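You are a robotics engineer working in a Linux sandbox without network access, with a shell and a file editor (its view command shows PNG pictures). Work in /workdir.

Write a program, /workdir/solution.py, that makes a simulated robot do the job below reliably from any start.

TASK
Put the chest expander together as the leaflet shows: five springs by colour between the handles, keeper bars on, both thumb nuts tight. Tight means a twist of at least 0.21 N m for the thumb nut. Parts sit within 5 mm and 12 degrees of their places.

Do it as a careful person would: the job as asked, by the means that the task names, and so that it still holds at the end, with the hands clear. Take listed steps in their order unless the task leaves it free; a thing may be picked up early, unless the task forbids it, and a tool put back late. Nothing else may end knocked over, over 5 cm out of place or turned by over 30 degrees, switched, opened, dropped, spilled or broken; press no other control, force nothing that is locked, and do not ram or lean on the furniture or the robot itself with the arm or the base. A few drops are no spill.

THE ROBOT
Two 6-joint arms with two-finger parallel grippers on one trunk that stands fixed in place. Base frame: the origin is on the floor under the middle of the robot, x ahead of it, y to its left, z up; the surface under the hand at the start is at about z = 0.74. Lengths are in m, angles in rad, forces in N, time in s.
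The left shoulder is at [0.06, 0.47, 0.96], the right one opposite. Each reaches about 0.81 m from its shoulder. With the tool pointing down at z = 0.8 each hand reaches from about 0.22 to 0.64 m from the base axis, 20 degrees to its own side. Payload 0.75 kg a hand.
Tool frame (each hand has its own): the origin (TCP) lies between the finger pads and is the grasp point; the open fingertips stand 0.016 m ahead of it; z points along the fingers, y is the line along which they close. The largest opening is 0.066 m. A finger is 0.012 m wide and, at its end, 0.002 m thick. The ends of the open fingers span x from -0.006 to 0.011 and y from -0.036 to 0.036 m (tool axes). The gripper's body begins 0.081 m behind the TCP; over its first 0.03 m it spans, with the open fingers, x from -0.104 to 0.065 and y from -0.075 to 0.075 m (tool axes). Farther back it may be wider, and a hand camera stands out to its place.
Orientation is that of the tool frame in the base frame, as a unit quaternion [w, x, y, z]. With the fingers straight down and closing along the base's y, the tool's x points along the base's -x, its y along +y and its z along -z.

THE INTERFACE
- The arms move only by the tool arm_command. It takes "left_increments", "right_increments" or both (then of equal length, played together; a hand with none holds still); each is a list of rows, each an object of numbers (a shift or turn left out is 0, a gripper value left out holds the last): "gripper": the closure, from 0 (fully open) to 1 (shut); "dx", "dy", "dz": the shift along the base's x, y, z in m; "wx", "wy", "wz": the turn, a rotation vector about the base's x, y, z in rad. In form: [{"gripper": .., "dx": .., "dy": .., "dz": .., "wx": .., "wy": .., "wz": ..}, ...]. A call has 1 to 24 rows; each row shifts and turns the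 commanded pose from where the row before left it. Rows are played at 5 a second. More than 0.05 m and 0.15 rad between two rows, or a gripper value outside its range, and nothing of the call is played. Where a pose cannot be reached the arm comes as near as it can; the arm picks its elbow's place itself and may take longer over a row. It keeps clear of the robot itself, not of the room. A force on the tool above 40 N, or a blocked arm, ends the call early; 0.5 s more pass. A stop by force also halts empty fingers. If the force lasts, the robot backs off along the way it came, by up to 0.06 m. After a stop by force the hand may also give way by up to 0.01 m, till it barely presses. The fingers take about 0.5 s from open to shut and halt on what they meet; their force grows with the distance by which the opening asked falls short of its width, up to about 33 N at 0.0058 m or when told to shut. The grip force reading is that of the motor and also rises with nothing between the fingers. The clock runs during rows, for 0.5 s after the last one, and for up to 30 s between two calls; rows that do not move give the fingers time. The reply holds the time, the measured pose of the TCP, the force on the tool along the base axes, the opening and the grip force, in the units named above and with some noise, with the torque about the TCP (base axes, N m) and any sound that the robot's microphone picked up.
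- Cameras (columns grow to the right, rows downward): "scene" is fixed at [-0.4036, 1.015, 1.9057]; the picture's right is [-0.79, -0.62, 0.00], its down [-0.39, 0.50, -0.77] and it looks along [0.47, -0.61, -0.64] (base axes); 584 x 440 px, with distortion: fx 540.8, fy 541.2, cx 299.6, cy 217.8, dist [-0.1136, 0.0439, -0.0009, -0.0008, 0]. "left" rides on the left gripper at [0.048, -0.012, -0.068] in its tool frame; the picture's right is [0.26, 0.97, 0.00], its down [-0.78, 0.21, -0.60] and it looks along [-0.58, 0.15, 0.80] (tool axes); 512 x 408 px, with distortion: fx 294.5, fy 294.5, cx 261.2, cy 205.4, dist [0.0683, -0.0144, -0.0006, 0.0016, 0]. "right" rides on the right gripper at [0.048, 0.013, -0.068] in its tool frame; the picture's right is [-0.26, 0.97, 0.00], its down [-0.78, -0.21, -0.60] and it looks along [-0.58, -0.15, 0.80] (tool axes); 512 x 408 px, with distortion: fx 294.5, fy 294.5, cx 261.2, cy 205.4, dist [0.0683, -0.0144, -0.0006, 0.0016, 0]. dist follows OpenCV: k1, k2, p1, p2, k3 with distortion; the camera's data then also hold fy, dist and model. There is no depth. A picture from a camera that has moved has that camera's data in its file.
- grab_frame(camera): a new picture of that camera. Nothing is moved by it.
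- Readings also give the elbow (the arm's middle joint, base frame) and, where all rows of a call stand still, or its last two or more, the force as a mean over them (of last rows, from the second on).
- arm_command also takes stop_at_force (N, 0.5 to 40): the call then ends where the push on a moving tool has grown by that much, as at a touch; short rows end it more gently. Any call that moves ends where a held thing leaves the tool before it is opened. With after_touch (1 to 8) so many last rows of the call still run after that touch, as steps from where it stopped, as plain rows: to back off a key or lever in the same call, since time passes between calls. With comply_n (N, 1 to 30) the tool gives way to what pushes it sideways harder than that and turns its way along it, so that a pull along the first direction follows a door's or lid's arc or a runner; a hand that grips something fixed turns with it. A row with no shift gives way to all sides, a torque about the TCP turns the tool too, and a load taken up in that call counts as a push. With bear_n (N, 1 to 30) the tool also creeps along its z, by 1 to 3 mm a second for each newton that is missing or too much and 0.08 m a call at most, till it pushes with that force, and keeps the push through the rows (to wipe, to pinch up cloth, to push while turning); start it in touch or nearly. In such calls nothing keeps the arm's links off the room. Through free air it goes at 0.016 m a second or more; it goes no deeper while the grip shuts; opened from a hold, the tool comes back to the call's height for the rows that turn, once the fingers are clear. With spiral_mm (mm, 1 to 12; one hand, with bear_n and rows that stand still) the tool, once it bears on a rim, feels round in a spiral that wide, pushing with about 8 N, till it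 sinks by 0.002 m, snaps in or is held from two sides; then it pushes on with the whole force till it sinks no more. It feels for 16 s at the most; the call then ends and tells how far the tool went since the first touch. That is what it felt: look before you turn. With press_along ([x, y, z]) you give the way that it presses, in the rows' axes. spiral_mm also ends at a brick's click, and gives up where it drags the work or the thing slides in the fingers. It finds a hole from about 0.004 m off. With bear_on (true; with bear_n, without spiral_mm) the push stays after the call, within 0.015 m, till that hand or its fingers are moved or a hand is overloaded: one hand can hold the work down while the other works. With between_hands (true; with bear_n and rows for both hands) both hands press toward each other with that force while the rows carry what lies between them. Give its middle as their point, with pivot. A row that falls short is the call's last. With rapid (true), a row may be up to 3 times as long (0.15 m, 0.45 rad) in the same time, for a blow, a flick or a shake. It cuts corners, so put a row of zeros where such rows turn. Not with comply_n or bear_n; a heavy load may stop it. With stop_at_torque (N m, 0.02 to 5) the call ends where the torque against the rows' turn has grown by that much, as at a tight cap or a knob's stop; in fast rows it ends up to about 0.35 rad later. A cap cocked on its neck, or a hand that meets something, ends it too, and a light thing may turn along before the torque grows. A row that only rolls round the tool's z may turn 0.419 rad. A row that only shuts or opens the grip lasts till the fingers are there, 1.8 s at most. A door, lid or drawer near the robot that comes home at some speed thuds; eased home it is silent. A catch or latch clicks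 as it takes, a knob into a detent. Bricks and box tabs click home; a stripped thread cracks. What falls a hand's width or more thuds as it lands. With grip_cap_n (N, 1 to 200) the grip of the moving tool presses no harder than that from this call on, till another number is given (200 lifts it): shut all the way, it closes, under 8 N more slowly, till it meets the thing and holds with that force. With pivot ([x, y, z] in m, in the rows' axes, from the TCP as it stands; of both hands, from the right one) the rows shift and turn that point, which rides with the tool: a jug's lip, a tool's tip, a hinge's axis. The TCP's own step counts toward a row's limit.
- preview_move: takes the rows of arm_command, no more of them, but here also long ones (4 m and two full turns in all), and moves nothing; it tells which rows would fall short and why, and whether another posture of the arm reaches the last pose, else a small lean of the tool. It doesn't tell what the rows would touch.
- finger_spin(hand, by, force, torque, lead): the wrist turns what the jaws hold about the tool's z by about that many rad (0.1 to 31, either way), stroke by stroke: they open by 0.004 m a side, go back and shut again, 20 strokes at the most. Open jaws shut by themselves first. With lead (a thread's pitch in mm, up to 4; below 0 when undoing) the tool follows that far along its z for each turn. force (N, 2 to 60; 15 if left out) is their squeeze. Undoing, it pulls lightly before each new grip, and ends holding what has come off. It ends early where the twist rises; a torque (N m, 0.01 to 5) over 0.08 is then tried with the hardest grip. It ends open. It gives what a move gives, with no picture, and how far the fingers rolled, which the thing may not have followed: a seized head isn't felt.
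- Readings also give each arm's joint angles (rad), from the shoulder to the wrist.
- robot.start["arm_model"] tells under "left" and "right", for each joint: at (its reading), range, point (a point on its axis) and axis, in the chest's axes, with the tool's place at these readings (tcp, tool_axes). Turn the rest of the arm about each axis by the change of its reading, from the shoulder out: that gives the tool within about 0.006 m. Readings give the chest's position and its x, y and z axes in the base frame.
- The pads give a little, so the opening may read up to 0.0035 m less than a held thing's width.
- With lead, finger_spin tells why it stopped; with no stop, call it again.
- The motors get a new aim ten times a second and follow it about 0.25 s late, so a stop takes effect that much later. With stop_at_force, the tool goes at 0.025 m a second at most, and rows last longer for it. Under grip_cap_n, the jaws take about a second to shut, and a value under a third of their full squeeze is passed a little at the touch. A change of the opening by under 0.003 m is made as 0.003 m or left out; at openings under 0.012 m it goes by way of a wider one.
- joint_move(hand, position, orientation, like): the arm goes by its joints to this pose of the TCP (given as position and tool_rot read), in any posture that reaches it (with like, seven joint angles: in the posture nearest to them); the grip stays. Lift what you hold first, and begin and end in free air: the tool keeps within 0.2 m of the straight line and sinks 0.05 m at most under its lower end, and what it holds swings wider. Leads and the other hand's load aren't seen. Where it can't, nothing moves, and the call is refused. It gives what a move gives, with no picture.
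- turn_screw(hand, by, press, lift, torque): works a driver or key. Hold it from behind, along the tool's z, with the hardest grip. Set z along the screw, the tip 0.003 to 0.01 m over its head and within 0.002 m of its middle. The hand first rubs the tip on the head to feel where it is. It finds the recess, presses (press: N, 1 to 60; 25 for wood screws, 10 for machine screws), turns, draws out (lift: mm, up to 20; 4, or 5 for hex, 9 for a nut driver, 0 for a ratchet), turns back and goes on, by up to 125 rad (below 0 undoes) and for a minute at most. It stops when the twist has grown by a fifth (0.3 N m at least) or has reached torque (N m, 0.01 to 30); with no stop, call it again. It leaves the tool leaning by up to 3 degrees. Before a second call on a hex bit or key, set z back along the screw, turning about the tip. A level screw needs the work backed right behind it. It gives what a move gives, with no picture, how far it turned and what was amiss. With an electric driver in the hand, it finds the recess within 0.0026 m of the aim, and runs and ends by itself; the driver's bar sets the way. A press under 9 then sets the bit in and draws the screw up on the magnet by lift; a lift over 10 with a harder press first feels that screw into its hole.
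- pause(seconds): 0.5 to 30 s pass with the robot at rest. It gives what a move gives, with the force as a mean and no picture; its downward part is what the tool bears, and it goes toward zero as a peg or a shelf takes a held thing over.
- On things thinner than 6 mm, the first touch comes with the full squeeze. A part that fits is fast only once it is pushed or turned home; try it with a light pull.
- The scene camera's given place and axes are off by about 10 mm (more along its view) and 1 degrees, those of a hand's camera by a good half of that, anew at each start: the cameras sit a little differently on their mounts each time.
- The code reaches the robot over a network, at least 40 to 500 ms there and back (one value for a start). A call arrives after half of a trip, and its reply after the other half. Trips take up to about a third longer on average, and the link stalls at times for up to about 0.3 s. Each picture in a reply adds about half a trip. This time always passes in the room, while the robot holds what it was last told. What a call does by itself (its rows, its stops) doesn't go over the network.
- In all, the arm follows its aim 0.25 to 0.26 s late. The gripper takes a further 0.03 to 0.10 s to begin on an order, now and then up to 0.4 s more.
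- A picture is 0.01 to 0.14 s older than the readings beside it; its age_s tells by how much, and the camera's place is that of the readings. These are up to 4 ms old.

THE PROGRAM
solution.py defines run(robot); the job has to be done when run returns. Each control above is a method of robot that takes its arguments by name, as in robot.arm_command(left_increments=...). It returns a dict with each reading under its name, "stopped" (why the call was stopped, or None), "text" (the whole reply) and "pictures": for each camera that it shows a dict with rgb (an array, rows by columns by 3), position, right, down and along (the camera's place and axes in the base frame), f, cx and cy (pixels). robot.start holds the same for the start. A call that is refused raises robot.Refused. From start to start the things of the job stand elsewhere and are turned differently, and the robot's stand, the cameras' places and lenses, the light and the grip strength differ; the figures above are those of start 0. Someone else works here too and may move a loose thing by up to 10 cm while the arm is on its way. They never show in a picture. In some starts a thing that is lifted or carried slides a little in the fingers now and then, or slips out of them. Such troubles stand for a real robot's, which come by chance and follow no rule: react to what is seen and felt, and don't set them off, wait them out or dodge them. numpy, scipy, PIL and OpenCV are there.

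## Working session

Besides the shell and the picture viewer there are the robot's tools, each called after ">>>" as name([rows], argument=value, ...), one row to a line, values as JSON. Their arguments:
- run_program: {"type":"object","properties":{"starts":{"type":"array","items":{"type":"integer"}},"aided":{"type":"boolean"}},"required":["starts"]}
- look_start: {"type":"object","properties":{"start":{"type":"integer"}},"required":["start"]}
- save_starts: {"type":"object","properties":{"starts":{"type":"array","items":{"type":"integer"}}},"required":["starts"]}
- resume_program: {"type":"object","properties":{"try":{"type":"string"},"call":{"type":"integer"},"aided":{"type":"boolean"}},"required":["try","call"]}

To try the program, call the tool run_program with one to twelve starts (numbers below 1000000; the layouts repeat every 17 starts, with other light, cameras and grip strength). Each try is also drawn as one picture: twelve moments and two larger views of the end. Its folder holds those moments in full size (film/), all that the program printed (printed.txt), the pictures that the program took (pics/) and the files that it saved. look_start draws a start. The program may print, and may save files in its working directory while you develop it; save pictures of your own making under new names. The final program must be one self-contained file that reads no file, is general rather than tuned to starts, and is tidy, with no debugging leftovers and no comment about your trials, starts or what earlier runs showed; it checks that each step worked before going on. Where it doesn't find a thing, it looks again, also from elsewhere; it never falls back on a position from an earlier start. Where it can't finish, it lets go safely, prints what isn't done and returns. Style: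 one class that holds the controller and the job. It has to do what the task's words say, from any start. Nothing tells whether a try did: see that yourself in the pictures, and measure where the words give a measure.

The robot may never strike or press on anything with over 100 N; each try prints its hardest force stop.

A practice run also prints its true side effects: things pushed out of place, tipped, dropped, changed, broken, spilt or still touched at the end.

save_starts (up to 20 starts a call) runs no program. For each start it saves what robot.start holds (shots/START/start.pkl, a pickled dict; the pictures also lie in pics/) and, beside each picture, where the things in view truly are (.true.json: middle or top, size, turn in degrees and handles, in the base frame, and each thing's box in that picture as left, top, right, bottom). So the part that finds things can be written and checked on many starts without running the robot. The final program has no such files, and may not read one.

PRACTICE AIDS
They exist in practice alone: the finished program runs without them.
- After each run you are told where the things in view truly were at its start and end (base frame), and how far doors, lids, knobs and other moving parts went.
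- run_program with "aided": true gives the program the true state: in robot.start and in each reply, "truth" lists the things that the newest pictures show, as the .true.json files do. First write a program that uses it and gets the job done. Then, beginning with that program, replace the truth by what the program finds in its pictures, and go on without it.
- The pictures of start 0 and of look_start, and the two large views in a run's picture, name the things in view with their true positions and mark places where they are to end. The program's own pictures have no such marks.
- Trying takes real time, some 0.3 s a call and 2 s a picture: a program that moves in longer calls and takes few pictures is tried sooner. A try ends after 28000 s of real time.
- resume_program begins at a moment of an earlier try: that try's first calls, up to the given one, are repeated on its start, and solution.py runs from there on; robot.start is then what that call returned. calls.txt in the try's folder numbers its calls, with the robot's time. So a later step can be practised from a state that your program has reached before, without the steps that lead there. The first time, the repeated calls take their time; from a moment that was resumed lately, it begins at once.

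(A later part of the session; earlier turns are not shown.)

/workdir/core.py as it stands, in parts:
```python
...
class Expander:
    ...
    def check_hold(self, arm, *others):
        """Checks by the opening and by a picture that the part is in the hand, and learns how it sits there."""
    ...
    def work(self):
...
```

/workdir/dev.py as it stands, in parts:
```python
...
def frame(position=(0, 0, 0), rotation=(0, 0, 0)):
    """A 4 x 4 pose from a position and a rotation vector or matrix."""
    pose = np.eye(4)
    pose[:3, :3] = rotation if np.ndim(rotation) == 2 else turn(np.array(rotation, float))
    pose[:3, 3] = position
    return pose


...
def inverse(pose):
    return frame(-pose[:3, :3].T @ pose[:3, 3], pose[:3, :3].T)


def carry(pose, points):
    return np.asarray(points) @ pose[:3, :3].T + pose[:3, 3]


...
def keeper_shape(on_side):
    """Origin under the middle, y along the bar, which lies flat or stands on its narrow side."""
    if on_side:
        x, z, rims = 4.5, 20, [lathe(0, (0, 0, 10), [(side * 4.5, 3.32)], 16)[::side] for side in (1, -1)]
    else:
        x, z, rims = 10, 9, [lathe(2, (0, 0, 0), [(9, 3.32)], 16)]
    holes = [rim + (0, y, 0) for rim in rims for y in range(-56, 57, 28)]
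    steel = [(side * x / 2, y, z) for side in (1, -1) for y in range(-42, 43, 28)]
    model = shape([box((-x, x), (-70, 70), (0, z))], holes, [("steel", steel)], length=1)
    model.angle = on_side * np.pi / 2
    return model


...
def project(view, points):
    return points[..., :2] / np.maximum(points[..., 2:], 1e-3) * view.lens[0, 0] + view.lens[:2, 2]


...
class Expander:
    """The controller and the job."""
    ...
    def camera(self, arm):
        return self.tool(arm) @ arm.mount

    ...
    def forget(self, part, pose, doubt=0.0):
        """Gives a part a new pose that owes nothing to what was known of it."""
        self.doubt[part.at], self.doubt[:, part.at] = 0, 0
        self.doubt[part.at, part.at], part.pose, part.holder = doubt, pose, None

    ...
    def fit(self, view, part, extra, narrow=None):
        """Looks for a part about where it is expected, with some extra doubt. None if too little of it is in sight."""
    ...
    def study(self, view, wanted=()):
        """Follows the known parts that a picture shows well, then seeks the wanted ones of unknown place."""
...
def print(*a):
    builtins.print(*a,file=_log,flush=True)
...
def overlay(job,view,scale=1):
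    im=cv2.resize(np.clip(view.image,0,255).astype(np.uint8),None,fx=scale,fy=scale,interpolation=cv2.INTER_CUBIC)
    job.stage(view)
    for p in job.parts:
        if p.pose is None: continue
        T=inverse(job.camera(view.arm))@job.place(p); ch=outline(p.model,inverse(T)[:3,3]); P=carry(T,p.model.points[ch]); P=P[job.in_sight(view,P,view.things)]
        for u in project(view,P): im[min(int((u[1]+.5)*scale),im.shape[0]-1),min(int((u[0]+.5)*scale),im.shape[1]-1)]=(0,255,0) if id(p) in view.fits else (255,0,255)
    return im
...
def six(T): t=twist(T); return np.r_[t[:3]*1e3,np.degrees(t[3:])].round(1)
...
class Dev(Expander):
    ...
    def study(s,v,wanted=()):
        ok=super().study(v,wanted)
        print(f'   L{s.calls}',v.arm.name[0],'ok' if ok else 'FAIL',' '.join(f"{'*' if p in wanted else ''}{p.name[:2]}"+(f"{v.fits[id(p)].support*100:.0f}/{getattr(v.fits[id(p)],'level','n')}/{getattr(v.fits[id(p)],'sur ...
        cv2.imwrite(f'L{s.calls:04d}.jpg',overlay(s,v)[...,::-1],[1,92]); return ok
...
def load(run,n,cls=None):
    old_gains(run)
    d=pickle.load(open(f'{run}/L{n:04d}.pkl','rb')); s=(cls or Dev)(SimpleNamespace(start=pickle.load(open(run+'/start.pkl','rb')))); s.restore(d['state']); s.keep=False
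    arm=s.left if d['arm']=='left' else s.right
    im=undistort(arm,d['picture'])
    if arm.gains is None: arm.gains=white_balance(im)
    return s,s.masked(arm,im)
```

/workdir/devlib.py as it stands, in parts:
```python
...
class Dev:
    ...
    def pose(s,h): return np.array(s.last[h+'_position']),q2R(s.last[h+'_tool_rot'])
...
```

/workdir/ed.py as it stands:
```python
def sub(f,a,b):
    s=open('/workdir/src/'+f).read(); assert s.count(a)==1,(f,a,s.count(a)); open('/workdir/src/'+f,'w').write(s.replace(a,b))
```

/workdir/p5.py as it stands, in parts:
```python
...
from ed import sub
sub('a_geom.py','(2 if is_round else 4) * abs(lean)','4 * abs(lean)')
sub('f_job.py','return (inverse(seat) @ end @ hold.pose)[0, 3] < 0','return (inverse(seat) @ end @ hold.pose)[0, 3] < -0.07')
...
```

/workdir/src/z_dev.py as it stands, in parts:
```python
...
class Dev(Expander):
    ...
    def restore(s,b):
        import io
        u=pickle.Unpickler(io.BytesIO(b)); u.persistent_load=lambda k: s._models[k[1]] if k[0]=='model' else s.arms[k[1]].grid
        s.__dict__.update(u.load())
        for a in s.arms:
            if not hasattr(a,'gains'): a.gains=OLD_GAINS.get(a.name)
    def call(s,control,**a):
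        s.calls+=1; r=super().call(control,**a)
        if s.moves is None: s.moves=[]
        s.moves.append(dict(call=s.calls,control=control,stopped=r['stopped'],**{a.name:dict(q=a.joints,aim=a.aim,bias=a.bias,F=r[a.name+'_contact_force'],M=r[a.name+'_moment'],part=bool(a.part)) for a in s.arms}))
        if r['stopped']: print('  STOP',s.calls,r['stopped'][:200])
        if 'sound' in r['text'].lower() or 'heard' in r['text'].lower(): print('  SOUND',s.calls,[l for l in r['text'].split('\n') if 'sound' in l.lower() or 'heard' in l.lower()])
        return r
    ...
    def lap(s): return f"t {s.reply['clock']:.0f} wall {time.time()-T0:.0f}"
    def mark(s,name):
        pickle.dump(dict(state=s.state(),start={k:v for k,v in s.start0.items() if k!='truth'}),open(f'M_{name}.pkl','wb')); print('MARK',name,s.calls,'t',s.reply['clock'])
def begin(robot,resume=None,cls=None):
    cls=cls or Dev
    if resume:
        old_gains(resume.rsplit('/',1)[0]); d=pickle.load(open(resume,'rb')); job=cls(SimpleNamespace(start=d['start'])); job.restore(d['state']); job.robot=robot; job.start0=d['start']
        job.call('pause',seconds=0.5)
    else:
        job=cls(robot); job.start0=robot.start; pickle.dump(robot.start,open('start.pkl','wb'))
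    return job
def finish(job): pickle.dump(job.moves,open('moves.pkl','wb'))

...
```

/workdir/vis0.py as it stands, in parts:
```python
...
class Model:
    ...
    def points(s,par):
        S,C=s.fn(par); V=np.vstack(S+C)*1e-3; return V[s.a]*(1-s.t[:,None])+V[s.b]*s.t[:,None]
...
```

```bash
cd /workdir && cat > t46.py <<'E'
from dev import *
import dev,time
dev.print=lambda *a: None
ims=[]
for n in (681,684,687,696):
  for rep in range(3):
    s,v=load('runs/028_start231',n); k=s.left.keeper; s.forget(k,None); t=time.time(); s.random=np.random.default_rng(rep)
    s.note=lambda view,part,fit,lead: fit and part.model.angle and np.linalg.norm(part.pose[:2,3]-(.504,.321))<0.04 and builtins.print('    ',round(float(lead),2),np.round([fit.support,fit.share],2),six(part.pose),six(s.camera(v.arm)@fit.pose))
    Expander.study(s,v,[k]); builtins.print(n,k.model.angle,k.pose is not None and six(k.pose),time.time()-t); ims.append(overlay(s,v))
E
OMP_NUM_THREADS=1 python3 t46.py
```

```text
     1.38 [0.71 0.88] [510. 323. 747.   0.   0.  56.] [507.4 323.9 743.9   6.6  -4.9  56.3]
681 0.0 False 0.8195934295654297
     1.38 [0.7  0.88] [510. 323. 747.   0.   0.  56.] [507.6 323.9 743.6   6.4  -5.   56.2]
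681 0.0 False 0.7609896659851074
     1.38 [0.71 0.9 ] [510. 323. 747.   0.   0.  56.] [506.6 323.7 745.4   7.2  -4.5  56.5]
681 0.0 False 0.7628443241119385
     1.28 [0.77 0.95] [510. 326. 747.   0.   0.  56.] [506.3 323.7 746.4   6.7  -4.9  56. ]
684 0.0 False 0.8732800483703613
     1.28 [0.77 0.97] [510. 326. 747.   0.   0.  56.] [506.3 323.8 746.3   6.7  -5.1  55.9]
684 0.0 False 0.9206242561340332
     1.28 [0.77 0.95] [510. 326. 747.   0.   0.  56.] [506.3 323.7 746.4   6.7  -4.9  56. ]
684 0.0 False 0.9624953269958496
     1.4 [0.9 1. ] [510. 317. 747.   0.   0.  56.] [504.3 320.9 747.3   4.5   2.5  57.2]
687 1.5707963267948966 [504.2 321.  747.5   4.5   2.5  57.2] 0.7566206455230713
     1.4 [0.9 1. ] [510. 317. 747.   0.   0.  56.] [504.3 320.9 747.3   4.5   2.5  57.2]
687 1.5707963267948966 [504.2 321.  747.5   4.5   2.5  57.2] 0.7673940658569336
     1.4 [0.9 1. ] [510. 317. 747.   0.   0.  56.] [504.3 320.9 747.3   4.5   2.5  57.2]
687 1.5707963267948966 [504.2 321.  747.5   4.5   2.5  57.2] 0.7850332260131836
     1.38 [0.89 1.  ] [510. 317. 747.   0.   0.  56.] [504.4 321.2 747.4   4.7   2.3  57.2]
696 1.5707963267948966 [504.3 321.3 747.6   4.7   2.3  57.2] 0.6941475868225098
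     1.38 [0.94 0.98] [510. 317. 747.   0.   0.  56.] [513.7 315.3 741.5   8.9   4.6  57.1]
696 1.5707963267948966 [513.8 315.3 741.5   8.9   4.6  57.1] 0.7041196823120117
     1.38 [0.91 0.9 ] [510. 317. 747.   0.   0.  56.] [505.1 320.7 746.4   4.4   2.3  57.2]
696 1.5707963267948966 [504.7 321.  747.    4.5   2.4  57.2] 0.7152769565582275
```

```bash
cd /workdir && cat > t48.py <<'E'
from dev import *
import dev,time
dev.print=lambda *a: None
ims=[]
for n in (681,684,687):
    s,v=load('runs/028_start231',n); k=s.left.keeper; k.model=s.bars[1]
    s.forget(k,frame((.5042,.321,.7475),np.radians([4.5,2.5,57.2])))
    c=project(v,carry(inverse(s.camera(v.arm)),k.pose[:3,3])).astype(int)*4
    for im in (cv2.resize(np.clip(v.image,0,255).astype(np.uint8),None,fx=4,fy=4,interpolation=cv2.INTER_CUBIC),overlay(s,v,4)): ims.append(im[c[1]-300:c[1]+260,c[0]-260:c[0]+260])
cv2.imwrite('tmp/m.png',np.vstack([np.hstack(ims[::2]),np.hstack(ims[1::2])])[...,::-1])
E
OMP_NUM_THREADS=1 python3 t48.py
```

```text
(no output)
```

View /workdir/tmp/m.png

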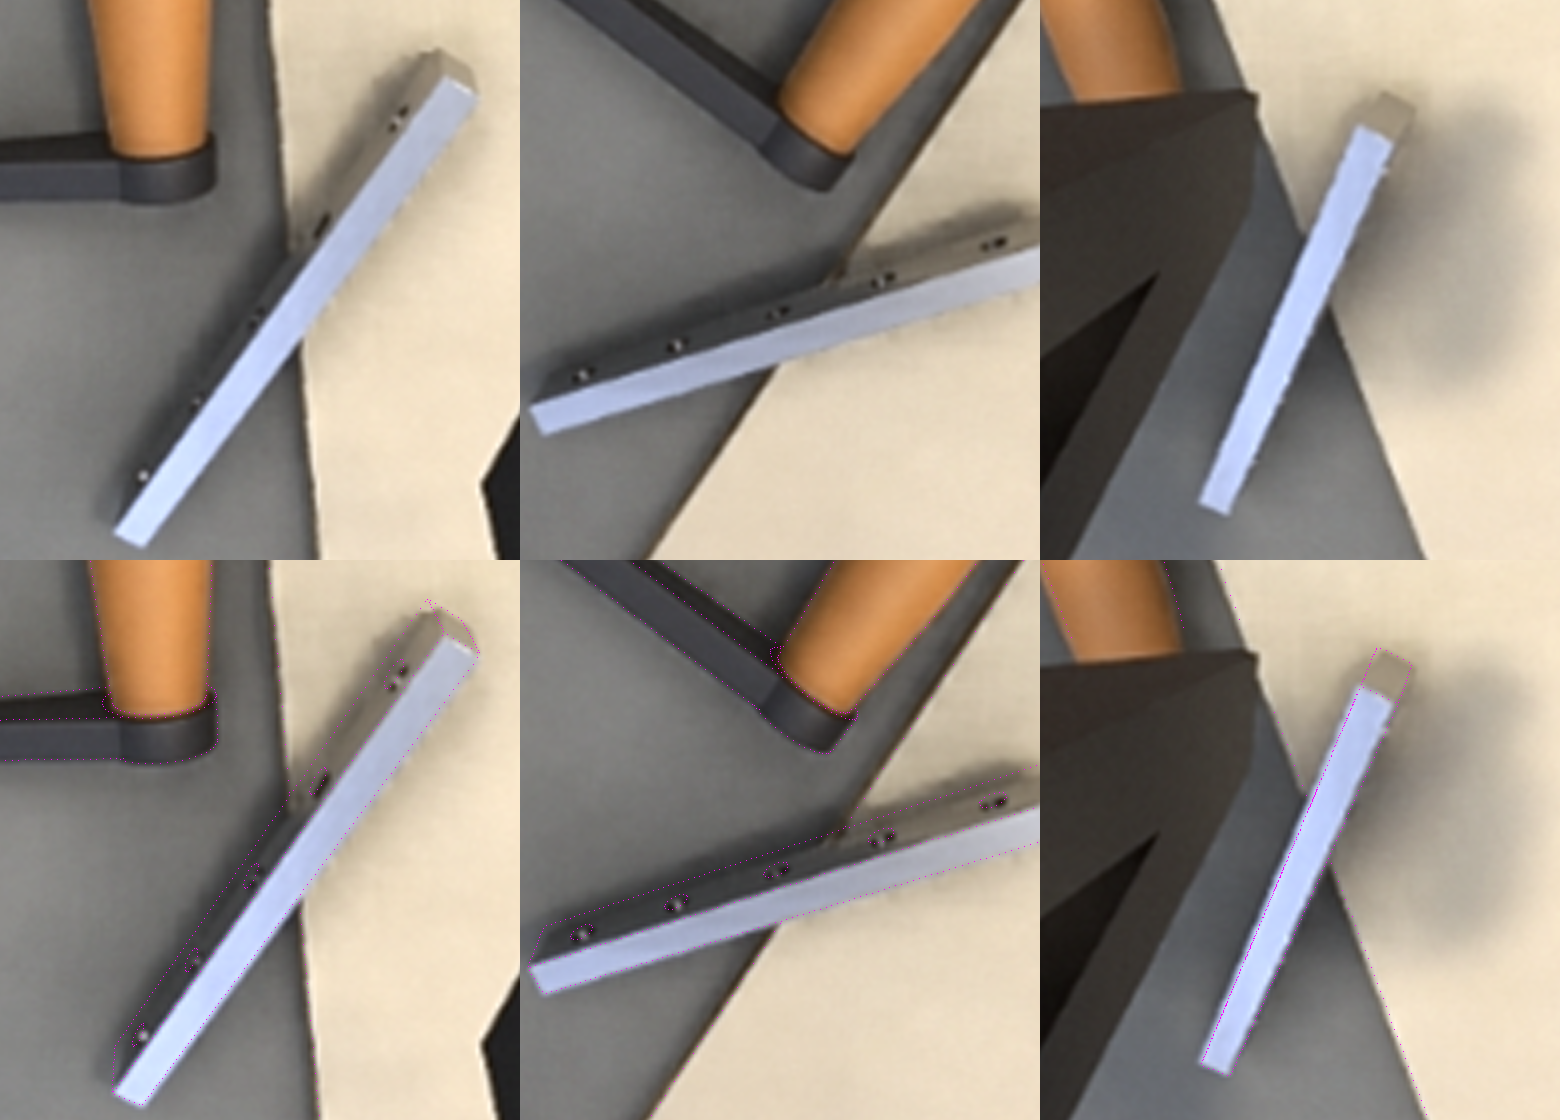

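```bash
cd /workdir && python3 - <<'E'
import sys; sys.path.insert(0,'/workdir')
from ed import sub
sub('a_geom.py','''    model.angle = on_side * np.pi / 2
    return model
''','''    if on_side:                                                             # its sides mirror the table
        _, y, z = np.abs(model.points.T) * 1e3
        model.angle, model.weights = np.pi / 2, np.select([z < 0.1, (z > 19.9) & (y > 69.9)], [0.05, 6], 1)
        model.trust = model.weights
    return model
''')
E
python3 build.py; cat > t46.py <<'E'
from dev import *
import dev,time
dev.print=lambda *a: None
for n in (681,684,687,690,693,696,699,702,705):
  for rep in range(2):
    s,v=load('runs/028_start231',n); k=s.left.keeper; s.forget(k,None); t=time.time(); s.random=np.random.default_rng(rep)
    s.note=lambda view,part,fit,lead: fit and fit.support>0.78 and builtins.print('    ',round(part.model.angle),round(float(lead),2),np.round([fit.support,fit.share],2),six(s.camera(v.arm)@fit.pose))
    Expander.study(s,v,[k]); builtins.print(n,k.model.angle,k.pose is not None and six(k.pose))
E
OMP_NUM_THREADS=1 python3 t46.py
```

```text
     2 1.32 [0.82 0.91] [506.1 323.1 745.4   6.4  -2.6  56.7]
681 0 False
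     2 1.32 [0.82 0.95] [505.9 323.  745.6   6.3  -2.2  56.7]
681 0 False
     2 1.24 [0.85 0.93] [505.9 323.2 745.6   5.3  -2.2  56.1]
684 1.5707963267948966 [506.  323.2 745.5   5.2  -2.1  56.1]
     2 1.24 [0.85 0.94] [505.9 323.2 745.6   5.3  -2.3  56.1]
684 1.5707963267948966 [505.9 323.2 745.5   5.2  -2.2  56.1]
     2 1.35 [0.93 0.97] [508.  319.4 742.    4.2   0.4  57.1]
687 1.5707963267948966 [507.4 319.7 742.9   4.4   0.5  57.1]
     2 1.35 [0.93 0.97] [508.  319.4 742.    4.2   0.4  57.1]
687 1.5707963267948966 [507.4 319.7 742.9   4.4   0.5  57.1]
690 0 False
690 0 False
693 0 False
693 0 False
     2 1.33 [0.92 0.97] [505.6 321.6 746.4   5.8  -0.2  57. ]
696 1.5707963267948966 [505.2 321.8 747.    5.9  -0.1  57. ]
     2 1.33 [0.92 0.97] [505.6 321.6 746.4   5.8  -0.2  57. ]
696 1.5707963267948966 [505.2 321.8 747.1   5.9  -0.1  57. ]
699 0 False
699 0 False
702 0 False
702 0 False
     2 1.32 [0.96 0.95] [506.3 320.9 745.2   5.1  -0.   57.1]
705 1.5707963267948966 [506.  321.1 745.8   5.2   0.1  57.1]
     2 1.32 [0.96 0.96] [505.6 320.1 745.4   3.7   2.7  57.2]
705 1.5707963267948966 [505.3 320.3 746.    3.8   2.8  57.2]
```

```bash
cd /workdir && sed -n '669,673p' runs/028_start231/calls.txt | cut -c1-150; sed -n '427,431p' runs/028_start227/calls.txt | cut -c1-150; cat > src/x11.py <<'E'
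def run(robot):
    t=robot.start['clock']; R='/workdir/runs/'
    if t<1: s=begin(robot)
    else:
        f={0:'028_start231/M_671.pkl',1:'028_start227/L0429.pkl'}[int(t<700)]
        d=pickle.load(open(R+f,'rb')); start=d.get('start') or pickle.load(open(R+f.split('/')[0]+'/start.pkl','rb'))
        s=Dev(SimpleNamespace(start=start)); s.restore(d['state']); s.robot=robot; s.start0=start; s.call('pause',seconds=0.5)
        pickle.dump(start,open('start.pkl','wb')); s.limit=260
        for spring in s.springs:
            if spring.holder: s.check_hold(spring.holder)
    try: s.work()
    except Exception: traceback.print_exc()
    s.mark('end'); finish(s); builtins.print('UNDONE',[u[0] for u in s.undone],s.lap())
E
python3 build.py z_dev.py x11.py
```

```text
669 847.9 s arm_command
670 853.3 s arm_command
671 855.5 s arm_command
672 856.7 s arm_command
673 859.3 s arm_command
427 623.1 s arm_command
428 624.3 s pause
429 624.5 s grab_frame
430 626.2 s pause
431 626.4 s grab_frame
```

>>> resume_program(try="028_start231", call=671)

```text
start 231: the program ran to its end; ended at 857 s after 1 calls; force stops 0; side effects: none; picture: runs/029_start231/film.png
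truly, at the start (base frame, m): expander handle middle [0.49, 0.227, 0.756], turned -83.0 degrees; expander handle middle [0.465, 0.4, 0.764], turned 95.0 degrees; yellow expander spring middle [0.541, -0.232, 0.759], turned -17.0 degrees; blue expander spring middle [0.554, -0.192, 0.759], turned -17.0 degrees; red expander spring middle [0.505, -0.353, 0.759], turned -17.0 degrees; blue expander spring middle [0.517, -0.313, 0.759], turned -17.0 degrees; yellow expander spring middle [0.529, -0.273, 0.759], turned -17.0 degrees; keeper bar middle [0.581, 0.446, 0.752], turned 5.0 degrees; keeper bar middle [0.636, 0.451, 0.752], turned 5.0 degrees; thumb nut middle [0.415, 0.502, 0.755], turned -85.0 degrees; thumb nut middle [0.484, 0.519, 0.755], turned 35.0 degrees; expander parts board middle [0.522, 0.44, 0.744], turned -85.0 degrees
truly, at the end (base frame, m): expander handle middle [0.408, 0.26, 0.756], turned -90.0 degrees; expander handle middle [0.408, -0.066, 0.756], turned 90.0 degrees; yellow expander spring middle [0.351, 0.096, 0.751], turned 90.0 degrees; blue expander spring middle [0.435, 0.097, 0.751], turned 90.0 degrees; red expander spring middle [0.408, 0.097, 0.751], turned 90.0 degrees; blue expander spring middle [0.38, 0.097, 0.751], turned 90.0 degrees; yellow expander spring middle [0.465, 0.097, 0.751], turned 90.0 degrees; keeper bar middle [0.481, -0.437, 0.744], turned -89.0 degrees; keeper bar middle [0.515, 0.327, 0.757], turned -85.0 degrees; thumb nut middle [0.597, -0.46, 0.747], turned 156.0 degrees; thumb nut middle [0.484, 0.519, 0.755], turned 35.0 degrees; expander parts board middle [0.522, 0.44, 0.744], turned -85.0 degrees; expander spring board middle [0.529, -0.273, 0.749], turned -107.0 degrees; expander leaflet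 middle [0.843, 0.13, 0.873], turned -87.0 degrees
Traceback (most recent call last):
  File "solution.py", line 2112, in run
    try: s.work()
         ~~~~~~^^
  File "solution.py", line 1993, in work
    failures = 0 if self.attempt(partial(self.next_step, failures)) else failures + 1
                    ~~~~~~~~~~~~^^^^^^^^^^^^^^^^^^^^^^^^^^^^^^^^^^^
  File "solution.py", line 2002, in attempt
    action()
    ~~~~~~^^
  File "solution.py", line 2066, in next_step
    if time.time()-T0>s.limit: raise TimeoutError('dev limit')
                               ^^^^^^^^^^^^^^^^^^^^^^^^^^^^^^^
TimeoutError: dev limit
UNDONE ['the whole expander'] t 857 wall 521
```

>>> resume_program(try="028_start227", call=429)

```text
start 227: the program ran to its end; ended at 628 s after 3 calls; force stops 0; side effects: exp spring3 is still touched; picture: runs/030_start227/film.png
truly, at the start (base frame, m): expander handle middle [0.568, 0.187, 0.756], turned -92.0 degrees; expander handle middle [0.529, 0.347, 0.764], turned 90.0 degrees; yellow expander spring middle [0.56, -0.267, 0.759], turned 7.0 degrees; blue expander spring middle [0.555, -0.226, 0.759], turned 7.0 degrees; red expander spring middle [0.574, -0.393, 0.759], turned 7.0 degrees; blue expander spring middle [0.57, -0.351, 0.759], turned 7.0 degrees; yellow expander spring middle [0.565, -0.309, 0.759], turned 7.0 degrees; keeper bar middle [0.649, 0.382, 0.752], turned 0.0 degrees; keeper bar middle [0.704, 0.382, 0.752], turned 0.0 degrees; thumb nut middle [0.574, 0.457, 0.755], turned -94.0 degrees; expander spring board middle [0.565, -0.309, 0.749], turned -83.0 degrees; expander parts board middle [0.589, 0.382, 0.744], turned -90.0 degrees
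truly, at the end (base frame, m): expander handle middle [0.462, 0.197, 0.756], turned -91.0 degrees; expander handle middle [0.462, -0.131, 0.756], turned 90.0 degrees; yellow expander spring middle [0.56, -0.267, 0.759], turned 7.0 degrees; blue expander spring middle [0.555, -0.226, 0.759], turned 7.0 degrees; red expander spring middle [0.46, 0.033, 0.751], turned 90.0 degrees; blue expander spring middle [0.434, 0.03, 0.778], turned 90.0 degrees; yellow expander spring middle [0.565, -0.309, 0.759], turned 7.0 degrees; keeper bar middle [0.488, -0.477, 0.744], turned -90.0 degrees; keeper bar middle [0.613, 0.521, 0.744], turned 90.0 degrees; thumb nut middle [0.604, -0.462, 0.747], turned 158.0 degrees; thumb nut middle [0.574, 0.457, 0.755], turned -94.0 degrees; expander parts board middle [0.589, 0.382, 0.744], turned -90.0 degrees; expander spring board middle [0.565, -0.309, 0.749], turned -83.0 degrees; expander leaflet middle [0.89, 0.101, 0.873], turned -78.0 degrees
Traceback (most recent call last):
  File "solution.py", line 2112, in run
    try: s.work()
         ~~~~~~^^
  File "solution.py", line 1993, in work
    failures = 0 if self.attempt(partial(self.next_step, failures)) else failures + 1
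                    ~~~~~~~~~~~~^^^^^^^^^^^^^^^^^^^^^^^^^^^^^^^^^^^
  File "solution.py", line 2002, in attempt
    action()
    ~~~~~~^^
  File "solution.py", line 2066, in next_step
    if time.time()-T0>s.limit: raise TimeoutError('dev limit')
                               ^^^^^^^^^^^^^^^^^^^^^^^^^^^^^^^
TimeoutError: dev limit
UNDONE ['the whole expander'] t 627 wall 370
```

```bash
cd /workdir && sed -i 's/s.limit=260/s.limit=time.time()-T0+260/' src/x11.py && python3 build.py z_dev.py x11.py
```

```text
(no output)
```

>>> resume_program(try="028_start231", call=671)

```text
start 231: the program ran to its end; ended at 1220 s after 201 calls; force stops 3, the hardest at 40 N; side effects: exp keeper1 on the floor; picture: runs/031_start231/film.png
truly, at the start (base frame, m): expander handle middle [0.49, 0.227, 0.756], turned -83.0 degrees; expander handle middle [0.465, 0.4, 0.764], turned 95.0 degrees; yellow expander spring middle [0.541, -0.232, 0.759], turned -17.0 degrees; blue expander spring middle [0.554, -0.192, 0.759], turned -17.0 degrees; red expander spring middle [0.505, -0.353, 0.759], turned -17.0 degrees; blue expander spring middle [0.517, -0.313, 0.759], turned -17.0 degrees; yellow expander spring middle [0.529, -0.273, 0.759], turned -17.0 degrees; keeper bar middle [0.581, 0.446, 0.752], turned 5.0 degrees; keeper bar middle [0.636, 0.451, 0.752], turned 5.0 degrees; thumb nut middle [0.415, 0.502, 0.755], turned -85.0 degrees; thumb nut middle [0.484, 0.519, 0.755], turned 35.0 degrees; expander parts board middle [0.522, 0.44, 0.744], turned -85.0 degrees
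truly, at the end (base frame, m): expander handle middle [0.408, 0.26, 0.756], turned -90.0 degrees; expander handle middle [0.408, -0.066, 0.756], turned 90.0 degrees; yellow expander spring middle [0.351, 0.096, 0.751], turned 90.0 degrees; blue expander spring middle [0.435, 0.097, 0.751], turned 90.0 degrees; red expander spring middle [0.408, 0.097, 0.751], turned 90.0 degrees; blue expander spring middle [0.38, 0.097, 0.751], turned 90.0 degrees; yellow expander spring middle [0.465, 0.097, 0.751], turned 90.0 degrees; keeper bar middle [0.481, -0.437, 0.744], turned -89.0 degrees; keeper bar middle [0.28, 0.403, 0.004], turned 10.0 degrees; thumb nut middle [0.597, -0.46, 0.747], turned 156.0 degrees; thumb nut middle [0.435, 0.535, 0.755], turned -68.0 degrees; expander parts board middle [0.521, 0.44, 0.744], turned -85.0 degrees; expander spring board middle [0.529, -0.273, 0.749], turned -107.0 degrees; washing basket middle [0.86, 0.577, 0.785], turned 180.0 degrees; white t-shirt middle [0.872, 0.57, 0.781], its own corners (two of the hem, then the upper outer ends) [[0.876, 0.65, 0.745], [0.895, 0.57, 0.745], [0.771, 0.553, 0.745], [0.943, 0.628, 0.747]], the middle of its top edge [0.812, 0.485, 0.746], 16% lying open
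Traceback (most recent call last):
  File "solution.py", line 2112, in run
    try: s.work()
         ~~~~~~^^
  File "solution.py", line 1993, in work
    failures = 0 if self.attempt(partial(self.next_step, failures)) else failures + 1
                    ~~~~~~~~~~~~^^^^^^^^^^^^^^^^^^^^^^^^^^^^^^^^^^^
  File "solution.py", line 2002, in attempt
    action()
    ~~~~~~^^
  File "solution.py", line 2066, in next_step
    if time.time()-T0>s.limit: raise TimeoutError('dev limit')
                               ^^^^^^^^^^^^^^^^^^^^^^^^^^^^^^^
TimeoutError: dev limit
UNDONE ['the left keeper bar', 'the right keeper bar', 'putting on the left thumb nut', 'running down the left thumb nut', 'tightening the left thumb nut', 'putting on the right thumb nut', 'running down the right thumb nut', 'tightening the right thumb nut'] t 1220 wall 268
```

>>> resume_program(try="028_start227", call=429)

```text
start 227: the program ran to its end; ended at 940 s after 261 calls; force stops 0; side effects: none; picture: runs/032_start227/film.png
truly, at the start (base frame, m): expander handle middle [0.568, 0.187, 0.756], turned -92.0 degrees; expander handle middle [0.529, 0.347, 0.764], turned 90.0 degrees; yellow expander spring middle [0.56, -0.267, 0.759], turned 7.0 degrees; blue expander spring middle [0.555, -0.226, 0.759], turned 7.0 degrees; red expander spring middle [0.574, -0.393, 0.759], turned 7.0 degrees; blue expander spring middle [0.57, -0.351, 0.759], turned 7.0 degrees; yellow expander spring middle [0.565, -0.309, 0.759], turned 7.0 degrees; keeper bar middle [0.649, 0.382, 0.752], turned 0.0 degrees; keeper bar middle [0.704, 0.382, 0.752], turned 0.0 degrees; thumb nut middle [0.574, 0.457, 0.755], turned -94.0 degrees; expander spring board middle [0.565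, -0.309, 0.749], turned -83.0 degrees; expander parts board middle [0.589, 0.382, 0.744], turned -90.0 degrees
truly, at the end (base frame, m): expander handle middle [0.462, 0.197, 0.756], turned -91.0 degrees; expander handle middle [0.455, -0.129, 0.756], turned 89.0 degrees; yellow expander spring middle [0.514, 0.033, 0.751], turned 89.0 degrees; blue expander spring middle [0.487, 0.034, 0.751], turned 89.0 degrees; red expander spring middle [0.458, 0.035, 0.751], turned 89.0 degrees; blue expander spring middle [0.43, 0.035, 0.751], turned 89.0 degrees; yellow expander spring middle [0.403, 0.036, 0.751], turned 89.0 degrees; keeper bar middle [0.488, -0.477, 0.744], turned -90.0 degrees; keeper bar middle [0.613, 0.521, 0.744], turned 90.0 degrees; thumb nut middle [0.604, -0.462, 0.747], turned 158.0 degrees; thumb nut middle [0.574, 0.457, 0.755], turned -94.0 degrees; expander parts board middle [0.589, 0.382, 0.744], turned -90.0 degrees; expander spring board middle [0.565, -0.309, 0.749], turned -83.0 degrees; expander leaflet middle [0.89, 0.101, 0.873], turned -78.0 degrees
Traceback (most recent call last):
  File "solution.py", line 2112, in run
    try: s.work()
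         ~~~~~~^^
  File "solution.py", line 1993, in work
    failures = 0 if self.attempt(partial(self.next_step, failures)) else failures + 1
                    ~~~~~~~~~~~~^^^^^^^^^^^^^^^^^^^^^^^^^^^^^^^^^^^
  File "solution.py", line 2002, in attempt
    action()
    ~~~~~~^^
  File "solution.py", line 2066, in next_step
    if time.time()-T0>s.limit: raise TimeoutError('dev limit')
                               ^^^^^^^^^^^^^^^^^^^^^^^^^^^^^^^
TimeoutError: dev limit
UNDONE ['spring 5 (yellow spring)', 'the left keeper bar', 'the right keeper bar', 'putting on the left thumb nut', 'running down the left thumb nut', 'tightening the left thumb nut', 'putting on the right thumb nut', 'running down the right thumb nut', 'tightening the right thumb nut'] t 939 wall 285
```

```bash
cd /workdir; cut -c1-200 runs/031_start231/log.txt | grep -v "^STEP" | head -90
```

```text
MARK 672 672 t 860.0
   L677 l ok *ke90/0/2
677 held keeper bar 19.0 [ 0.6 -0.2  1.8 -0.3 -0.   0. ]
688 laid keeper bar [-360.5   -8.2   59.2    6.8    3.8    5.2] [-6.4, 1.6, -0.1]
  SOUND 689 ['heard: thud']
  STOP 690 stopped in row 10 (left hand): the force on the tool passed its limit at 40 N (the readings are from after the stop); the commanded pose is now the measured one
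Trouble: stopped in row 10 (left hand): the force on the tool passed its limit at 40 N (the readings are from after the stop); the commanded pose is now the measured one
MARK 690 690 t 901.9
  STOP 691 stopped in row 1 (left hand): the force on the tool passed its limit at 40 N (the readings are from after the stop); the commanded pose is now the measured one
  STOP 695 stopped in row 2 (left hand): the force on the tool passed its limit at 40 N (the readings are from after the stop); the commanded pose is now the measured one
Trouble: stopped in row 2 (left hand): the force on the tool passed its limit at 40 N (the readings are from after the stop); the commanded pose is now the measured one
MARK 695 695 t 908.3
Next: the left keeper bar
   L704 l ok *ha72/0/0 *ha89/0/1 *re79/0/0 *bl82/0/0 *bl77/0/1 *ye90/0/0 *ye82/0/1
   L708 r ok *ha87/0/1 *ha68/0/0 *re81/0/1 *bl80/0/0 *bl73/0/1 *ye88/0/0 *ye82/0/0
708 inspected keeper bar [np.True_, np.True_, np.True_, np.True_, np.True_]
   L711 l FAIL *ke--
Trouble: it is not where it was
MARK 711 711 t 940.3
   L714 l FAIL pa100/0/1 *ke--
   L716 l FAIL pa100/0/3 *ke--
   L719 l FAIL pa94/0/1 *ke--
   L722 l FAIL pa96/0/1 *ke--
   L725 l FAIL pa99/0/1 *ke--
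   L728 l FAIL pa100/0/1 ha90/0/2 re89/0/2 bl90/0/1 bl80/0/1 ye87/0/1 ye85/0/1 *ke--
   L731 l FAIL pa100/0/1 ha82/0/1 *ke--
   L734 l FAIL pa94/0/1 *ke--
   L737 l FAIL pa100/0/1 *ke--
   L741 r ok da96/0/3 ha91/0/1 *ke88/n/0
   L744 r FAIL ha87/0/1 *ke--
   L747 r FAIL da97/0/2 *ke--
   L750 r FAIL da91/0/2 ha85/0/4 re87/0/1 bl84/0/0 bl76/0/0 ye89/0/1 *ke--
   L753 r FAIL *ke--
   L756 r FAIL da86/0/3 *ke-- ke90/1/3
   L759 r FAIL da90/0/2 *ke-- ke99/0/2 th92/1/3
Trouble: a keeper bar is not to be seen
MARK 759 759 t 1023.5
   L762 l FAIL pa96/0/1 *ke--
   L765 l FAIL pa99/0/1 *ke--
   L768 l FAIL pa100/0/1 ha91/0/2 re86/0/2 bl85/0/1 bl82/0/1 ye87/0/1 ye83/0/0 *ke--
   L771 l FAIL pa100/0/1 ha85/0/1 *ke--
   L774 l FAIL pa95/0/1 *ke--
   L777 l FAIL pa100/0/0 *ke--
   L780 r ok da95/0/4 ha91/0/1 *ke88/n/0
   L783 r FAIL ha86/0/1 *ke--
   L786 r FAIL da97/0/2 *ke--
   L789 r FAIL da94/0/2 ha86/0/3 re87/0/2 bl87/0/1 bl83/0/1 ye92/0/0 *ke--
   L792 r FAIL *ke--
   L795 r FAIL da85/0/2 *ke-- ke90/0/1
   L798 r FAIL da89/0/2 *ke-- ke100/0/1 th96/0/1
Trouble: a keeper bar is not to be seen
MARK 798 798 t 1091.4
   L801 l FAIL pa96/0/0 *ke--
   L804 l FAIL pa100/0/1 *ke--
   L807 l FAIL pa100/0/1 ha91/0/2 re86/0/2 bl91/0/1 bl75/0/0 ye86/0/1 ye83/0/0 *ke--
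   L810 l FAIL pa100/0/2 ha82/0/1 *ke--
   L813 l FAIL pa94/0/1 *ke--
   L816 l FAIL pa100/0/1 *ke--
   L819 r FAIL da97/0/2 ha92/0/0 *ke--
   L822 r FAIL da97/0/1 *ke--
   L825 r FAIL da93/0/2 ha83/0/5 re87/0/1 bl85/0/0 bl78/0/0 ye92/0/1 *ke--
   L828 r FAIL *ke--
   L831 r FAIL da80/0/3 *ke-- ke90/0/1
   L834 r FAIL da88/0/2 *ke-- ke100/0/1 th93/0/1
Trouble: a keeper bar is not to be seen
MARK 834 834 t 1155.0
   L839 l FAIL pa96/0/1 *ke--
   L842 l FAIL pa97/0/1 *ke--
   L845 l FAIL pa100/0/1 ha91/0/2 re87/0/2 bl91/0/1 bl76/0/0 ye88/0/0 ye86/0/0 *ke--
   L848 l FAIL pa100/0/1 ha84/0/1 *ke--
   L851 l FAIL pa95/0/1 *ke--
   L854 l FAIL pa100/0/1 *ke--
   L857 r FAIL da96/0/4 ha89/0/1 *ke--
   L860 r FAIL da98/0/2 *ke--
   L863 r FAIL da92/0/2 ha86/0/4 re89/0/1 bl92/0/0 bl78/0/0 ye91/0/0 *ke--
   L866 r FAIL *ke--
   L869 r FAIL da85/0/3 *ke-- ke91/0/1
   L872 r FAIL da88/0/1 *ke-- ke100/0/1 th94/0/0
Trouble: a keeper bar is not to be seen
MARK end 872 t 1219.6
```

```bash
cd /workdir && cut -c1-170 runs/032_start227/log.txt | grep -v "^STEP\|lowered" | head -60
```

```text
   L432 r ok ha90/0/1 ha87/0/1 re85/0/3 *bl79/0/2
432 held blue spring 12.8 [ -5.2  -3.6   3.6 -12.5  17.6   2.5]
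MARK 432 432 t 627.4
   L436 r ok *bl90/2/3 bl96/0/1 ye86/0/1 ye86/0/1 ke97/0/1
436 held blue spring 12.8 [ -4.8  -2.6   3.8 -13.3  20.3   1.7]
436 swung blue spring 20.264698578476185
439 laid blue spring [-0.6  1.   3.1 13.1 -0.2 -0.1] [-4.8, 0.3, 5.6]
   L445 r ok *bl89/0/1 ye74/0/1 ye89/0/1 ke99/0/0 th96/0/0
445 lies blue spring [-0.5  0.4  0.   0.  -0.  -1. ]
Next: spring 2 (blue spring)
   L448 r ok *bl88/0/2 ye82/0/1 ye80/0/0 ke99/0/1 th97/0/0
   L451 r ok *bl84/0/0 ye84/0/1 ke87/0/1 th96/0/0
459 gripped blue spring 12.9 [ 1.6 -0.5  2.1 -0.1  0.6 -0.1]
   L463 r ok *bl75/0/1 ye86/0/1 ye84/0/0 ke100/0/1
463 held blue spring 12.9 [-2.   0.4 -2.8  0.5  0.3 -0.4]
   L466 r ok *ha89/0/1 re93/0/1 *bl74/0/0
466 held blue spring 12.9 [-2.   0.4 -2.9  0.5  0.  -0.5]
   L468 l ok *ha69/0/1 *ha88/1/2 re78/1/1 *bl68/0/2
468 high blue spring [  1.2  -2.5 126.5   4.4  -2.5 130.5] [-1.9  0.2 -2.9  0.6 -0.4 -0.2]
   L471 r ok *ha91/0/2 ha81/0/2 re85/0/1 *bl87/0/1
471 held blue spring 12.9 [-1.9  0.1 -3.1  0.5 -0.4 -0.1]
   L473 l ok *ha70/0/0 *ha88/0/1 re74/0/0 *bl77/0/2
473 over blue spring [ 0.9  1.  33.3  0.8  1.  32.9] [-2.   0.1 -2.9  0.6 -0.4  0. ]
   L477 r ok *ha88/0/0 re88/0/1 *bl87/0/1
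477 held blue spring 12.9 [-2.   0.1 -3.   0.6 -0.4  0. ]
   L479 l ok *ha72/0/0 *ha88/0/0 re79/0/0 *bl83/0/1
479 hover blue spring [ 0.2  0.3 14.7 -0.   0.3 15.2] [-2.   0.1 -2.9  0.6 -0.3 -0. ]
   L483 r ok *ha89/0/3 re89/0/2 *bl95/0/1
483 held blue spring 12.9 [-2.1  0.2 -2.8  0.7  0.2 -0.1]
   L485 l ok *ha67/0/0 *ha86/0/0 re80/0/0 *bl83/0/2
485 down blue spring [-1.  -0.9  1.7 -0.1 -0.9 -0.5] [-2.1 -0.1 -2.7  0.4 -0.   0.3]
   L491 r ok *ha88/0/1 *ha75/0/2 re82/0/1 *bl88/0/1
491 sits blue spring [-0.9  0.3  0.4 -1.3 -0.  -0.2] True 3.5
MARK 491 491 t 701.5
Next: the second handle
   L494 r ok *ha93/0/2 re90/0/1 bl88/1/1 ye85/0/2 ye90/0/3
   L497 r ok *ha96/0/2 re100/0/0 bl100/0/0 bl85/0/1 ye93/0/1
502 gripped handle 24.8 [-0.4  0.1  0.1 -0.6  0.2  0.1]
   L505 r ok *ha97/0/1 bl91/0/1
505 held handle 24.8 [-0.3 -0.1 -0.5  0.1 -0.3  0.1]
   L507 l ok *ha70/0/1 *ha88/0/1 re77/0/0 bl80/0/1
514 laid handle [0.1 0.2 1.6 1.2 0.3 0.1] [-5.3, -3.2, -1.7]
   L520 r ok *ha91/0/1 re86/1/3 bl89/0/1 ye89/0/1 ye91/0/1
520 lies handle [-0.3 -0.2  0.  -0.  -0.1  0.1]
MARK 520 520 t 734.4
Next: spring 4 (blue spring)
   L523 r ok ha95/0/0 *bl86/0/1 ye90/0/1 ye85/0/1
   L526 r ok ha100/0/1 *bl91/0/1 ye82/0/1 ye88/0/1
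533 gripped blue spring 13.0 [-0.7  1.2  0.1 -0.2 -0.1 -0. ]
   L537 r ok ha94/0/0 *bl64/0/1 ye85/0/1 ye88/0/0
537 held blue spring 13.0 [ 0.2 -0.1 -1.2  0.6 -0.2  0.2]
   L541 r ok *ha91/0/1 re82/0/1 bl80/1/3 *bl95/0/1
541 held blue spring 12.9 [ 0.2  0.1 -1.3  0.6  0.1 -0.1]
   L543 l ok *ha71/0/1 *ha87/0/0 bl83/0/1 *bl78/0/2
543 high blue spring [ -1.    0.4 123.2  -0.8   0.4 120.7] [ 0.2 -0.1 -1.4  0.4 -0.1  0.3]
   L546 r ok *ha86/0/2 re92/0/1 bl86/0/1 *bl82/0/0
546 held blue spring 12.9 [ 0.2 -0.  -1.4  0.5 -0.1  0.2]
   L548 l ok *ha67/0/1 *ha87/0/0 re74/0/1 bl82/0/0 *bl82/0/3
548 over blue spring [ 1.7 -0.2 31.   0.8 -0.2 29.9] [ 0.1 -0.  -1.1  0.6  0.1  0.1]
   L554 r ok *ha90/0/2 re92/0/1 bl92/0/1 *bl81/0/0
```

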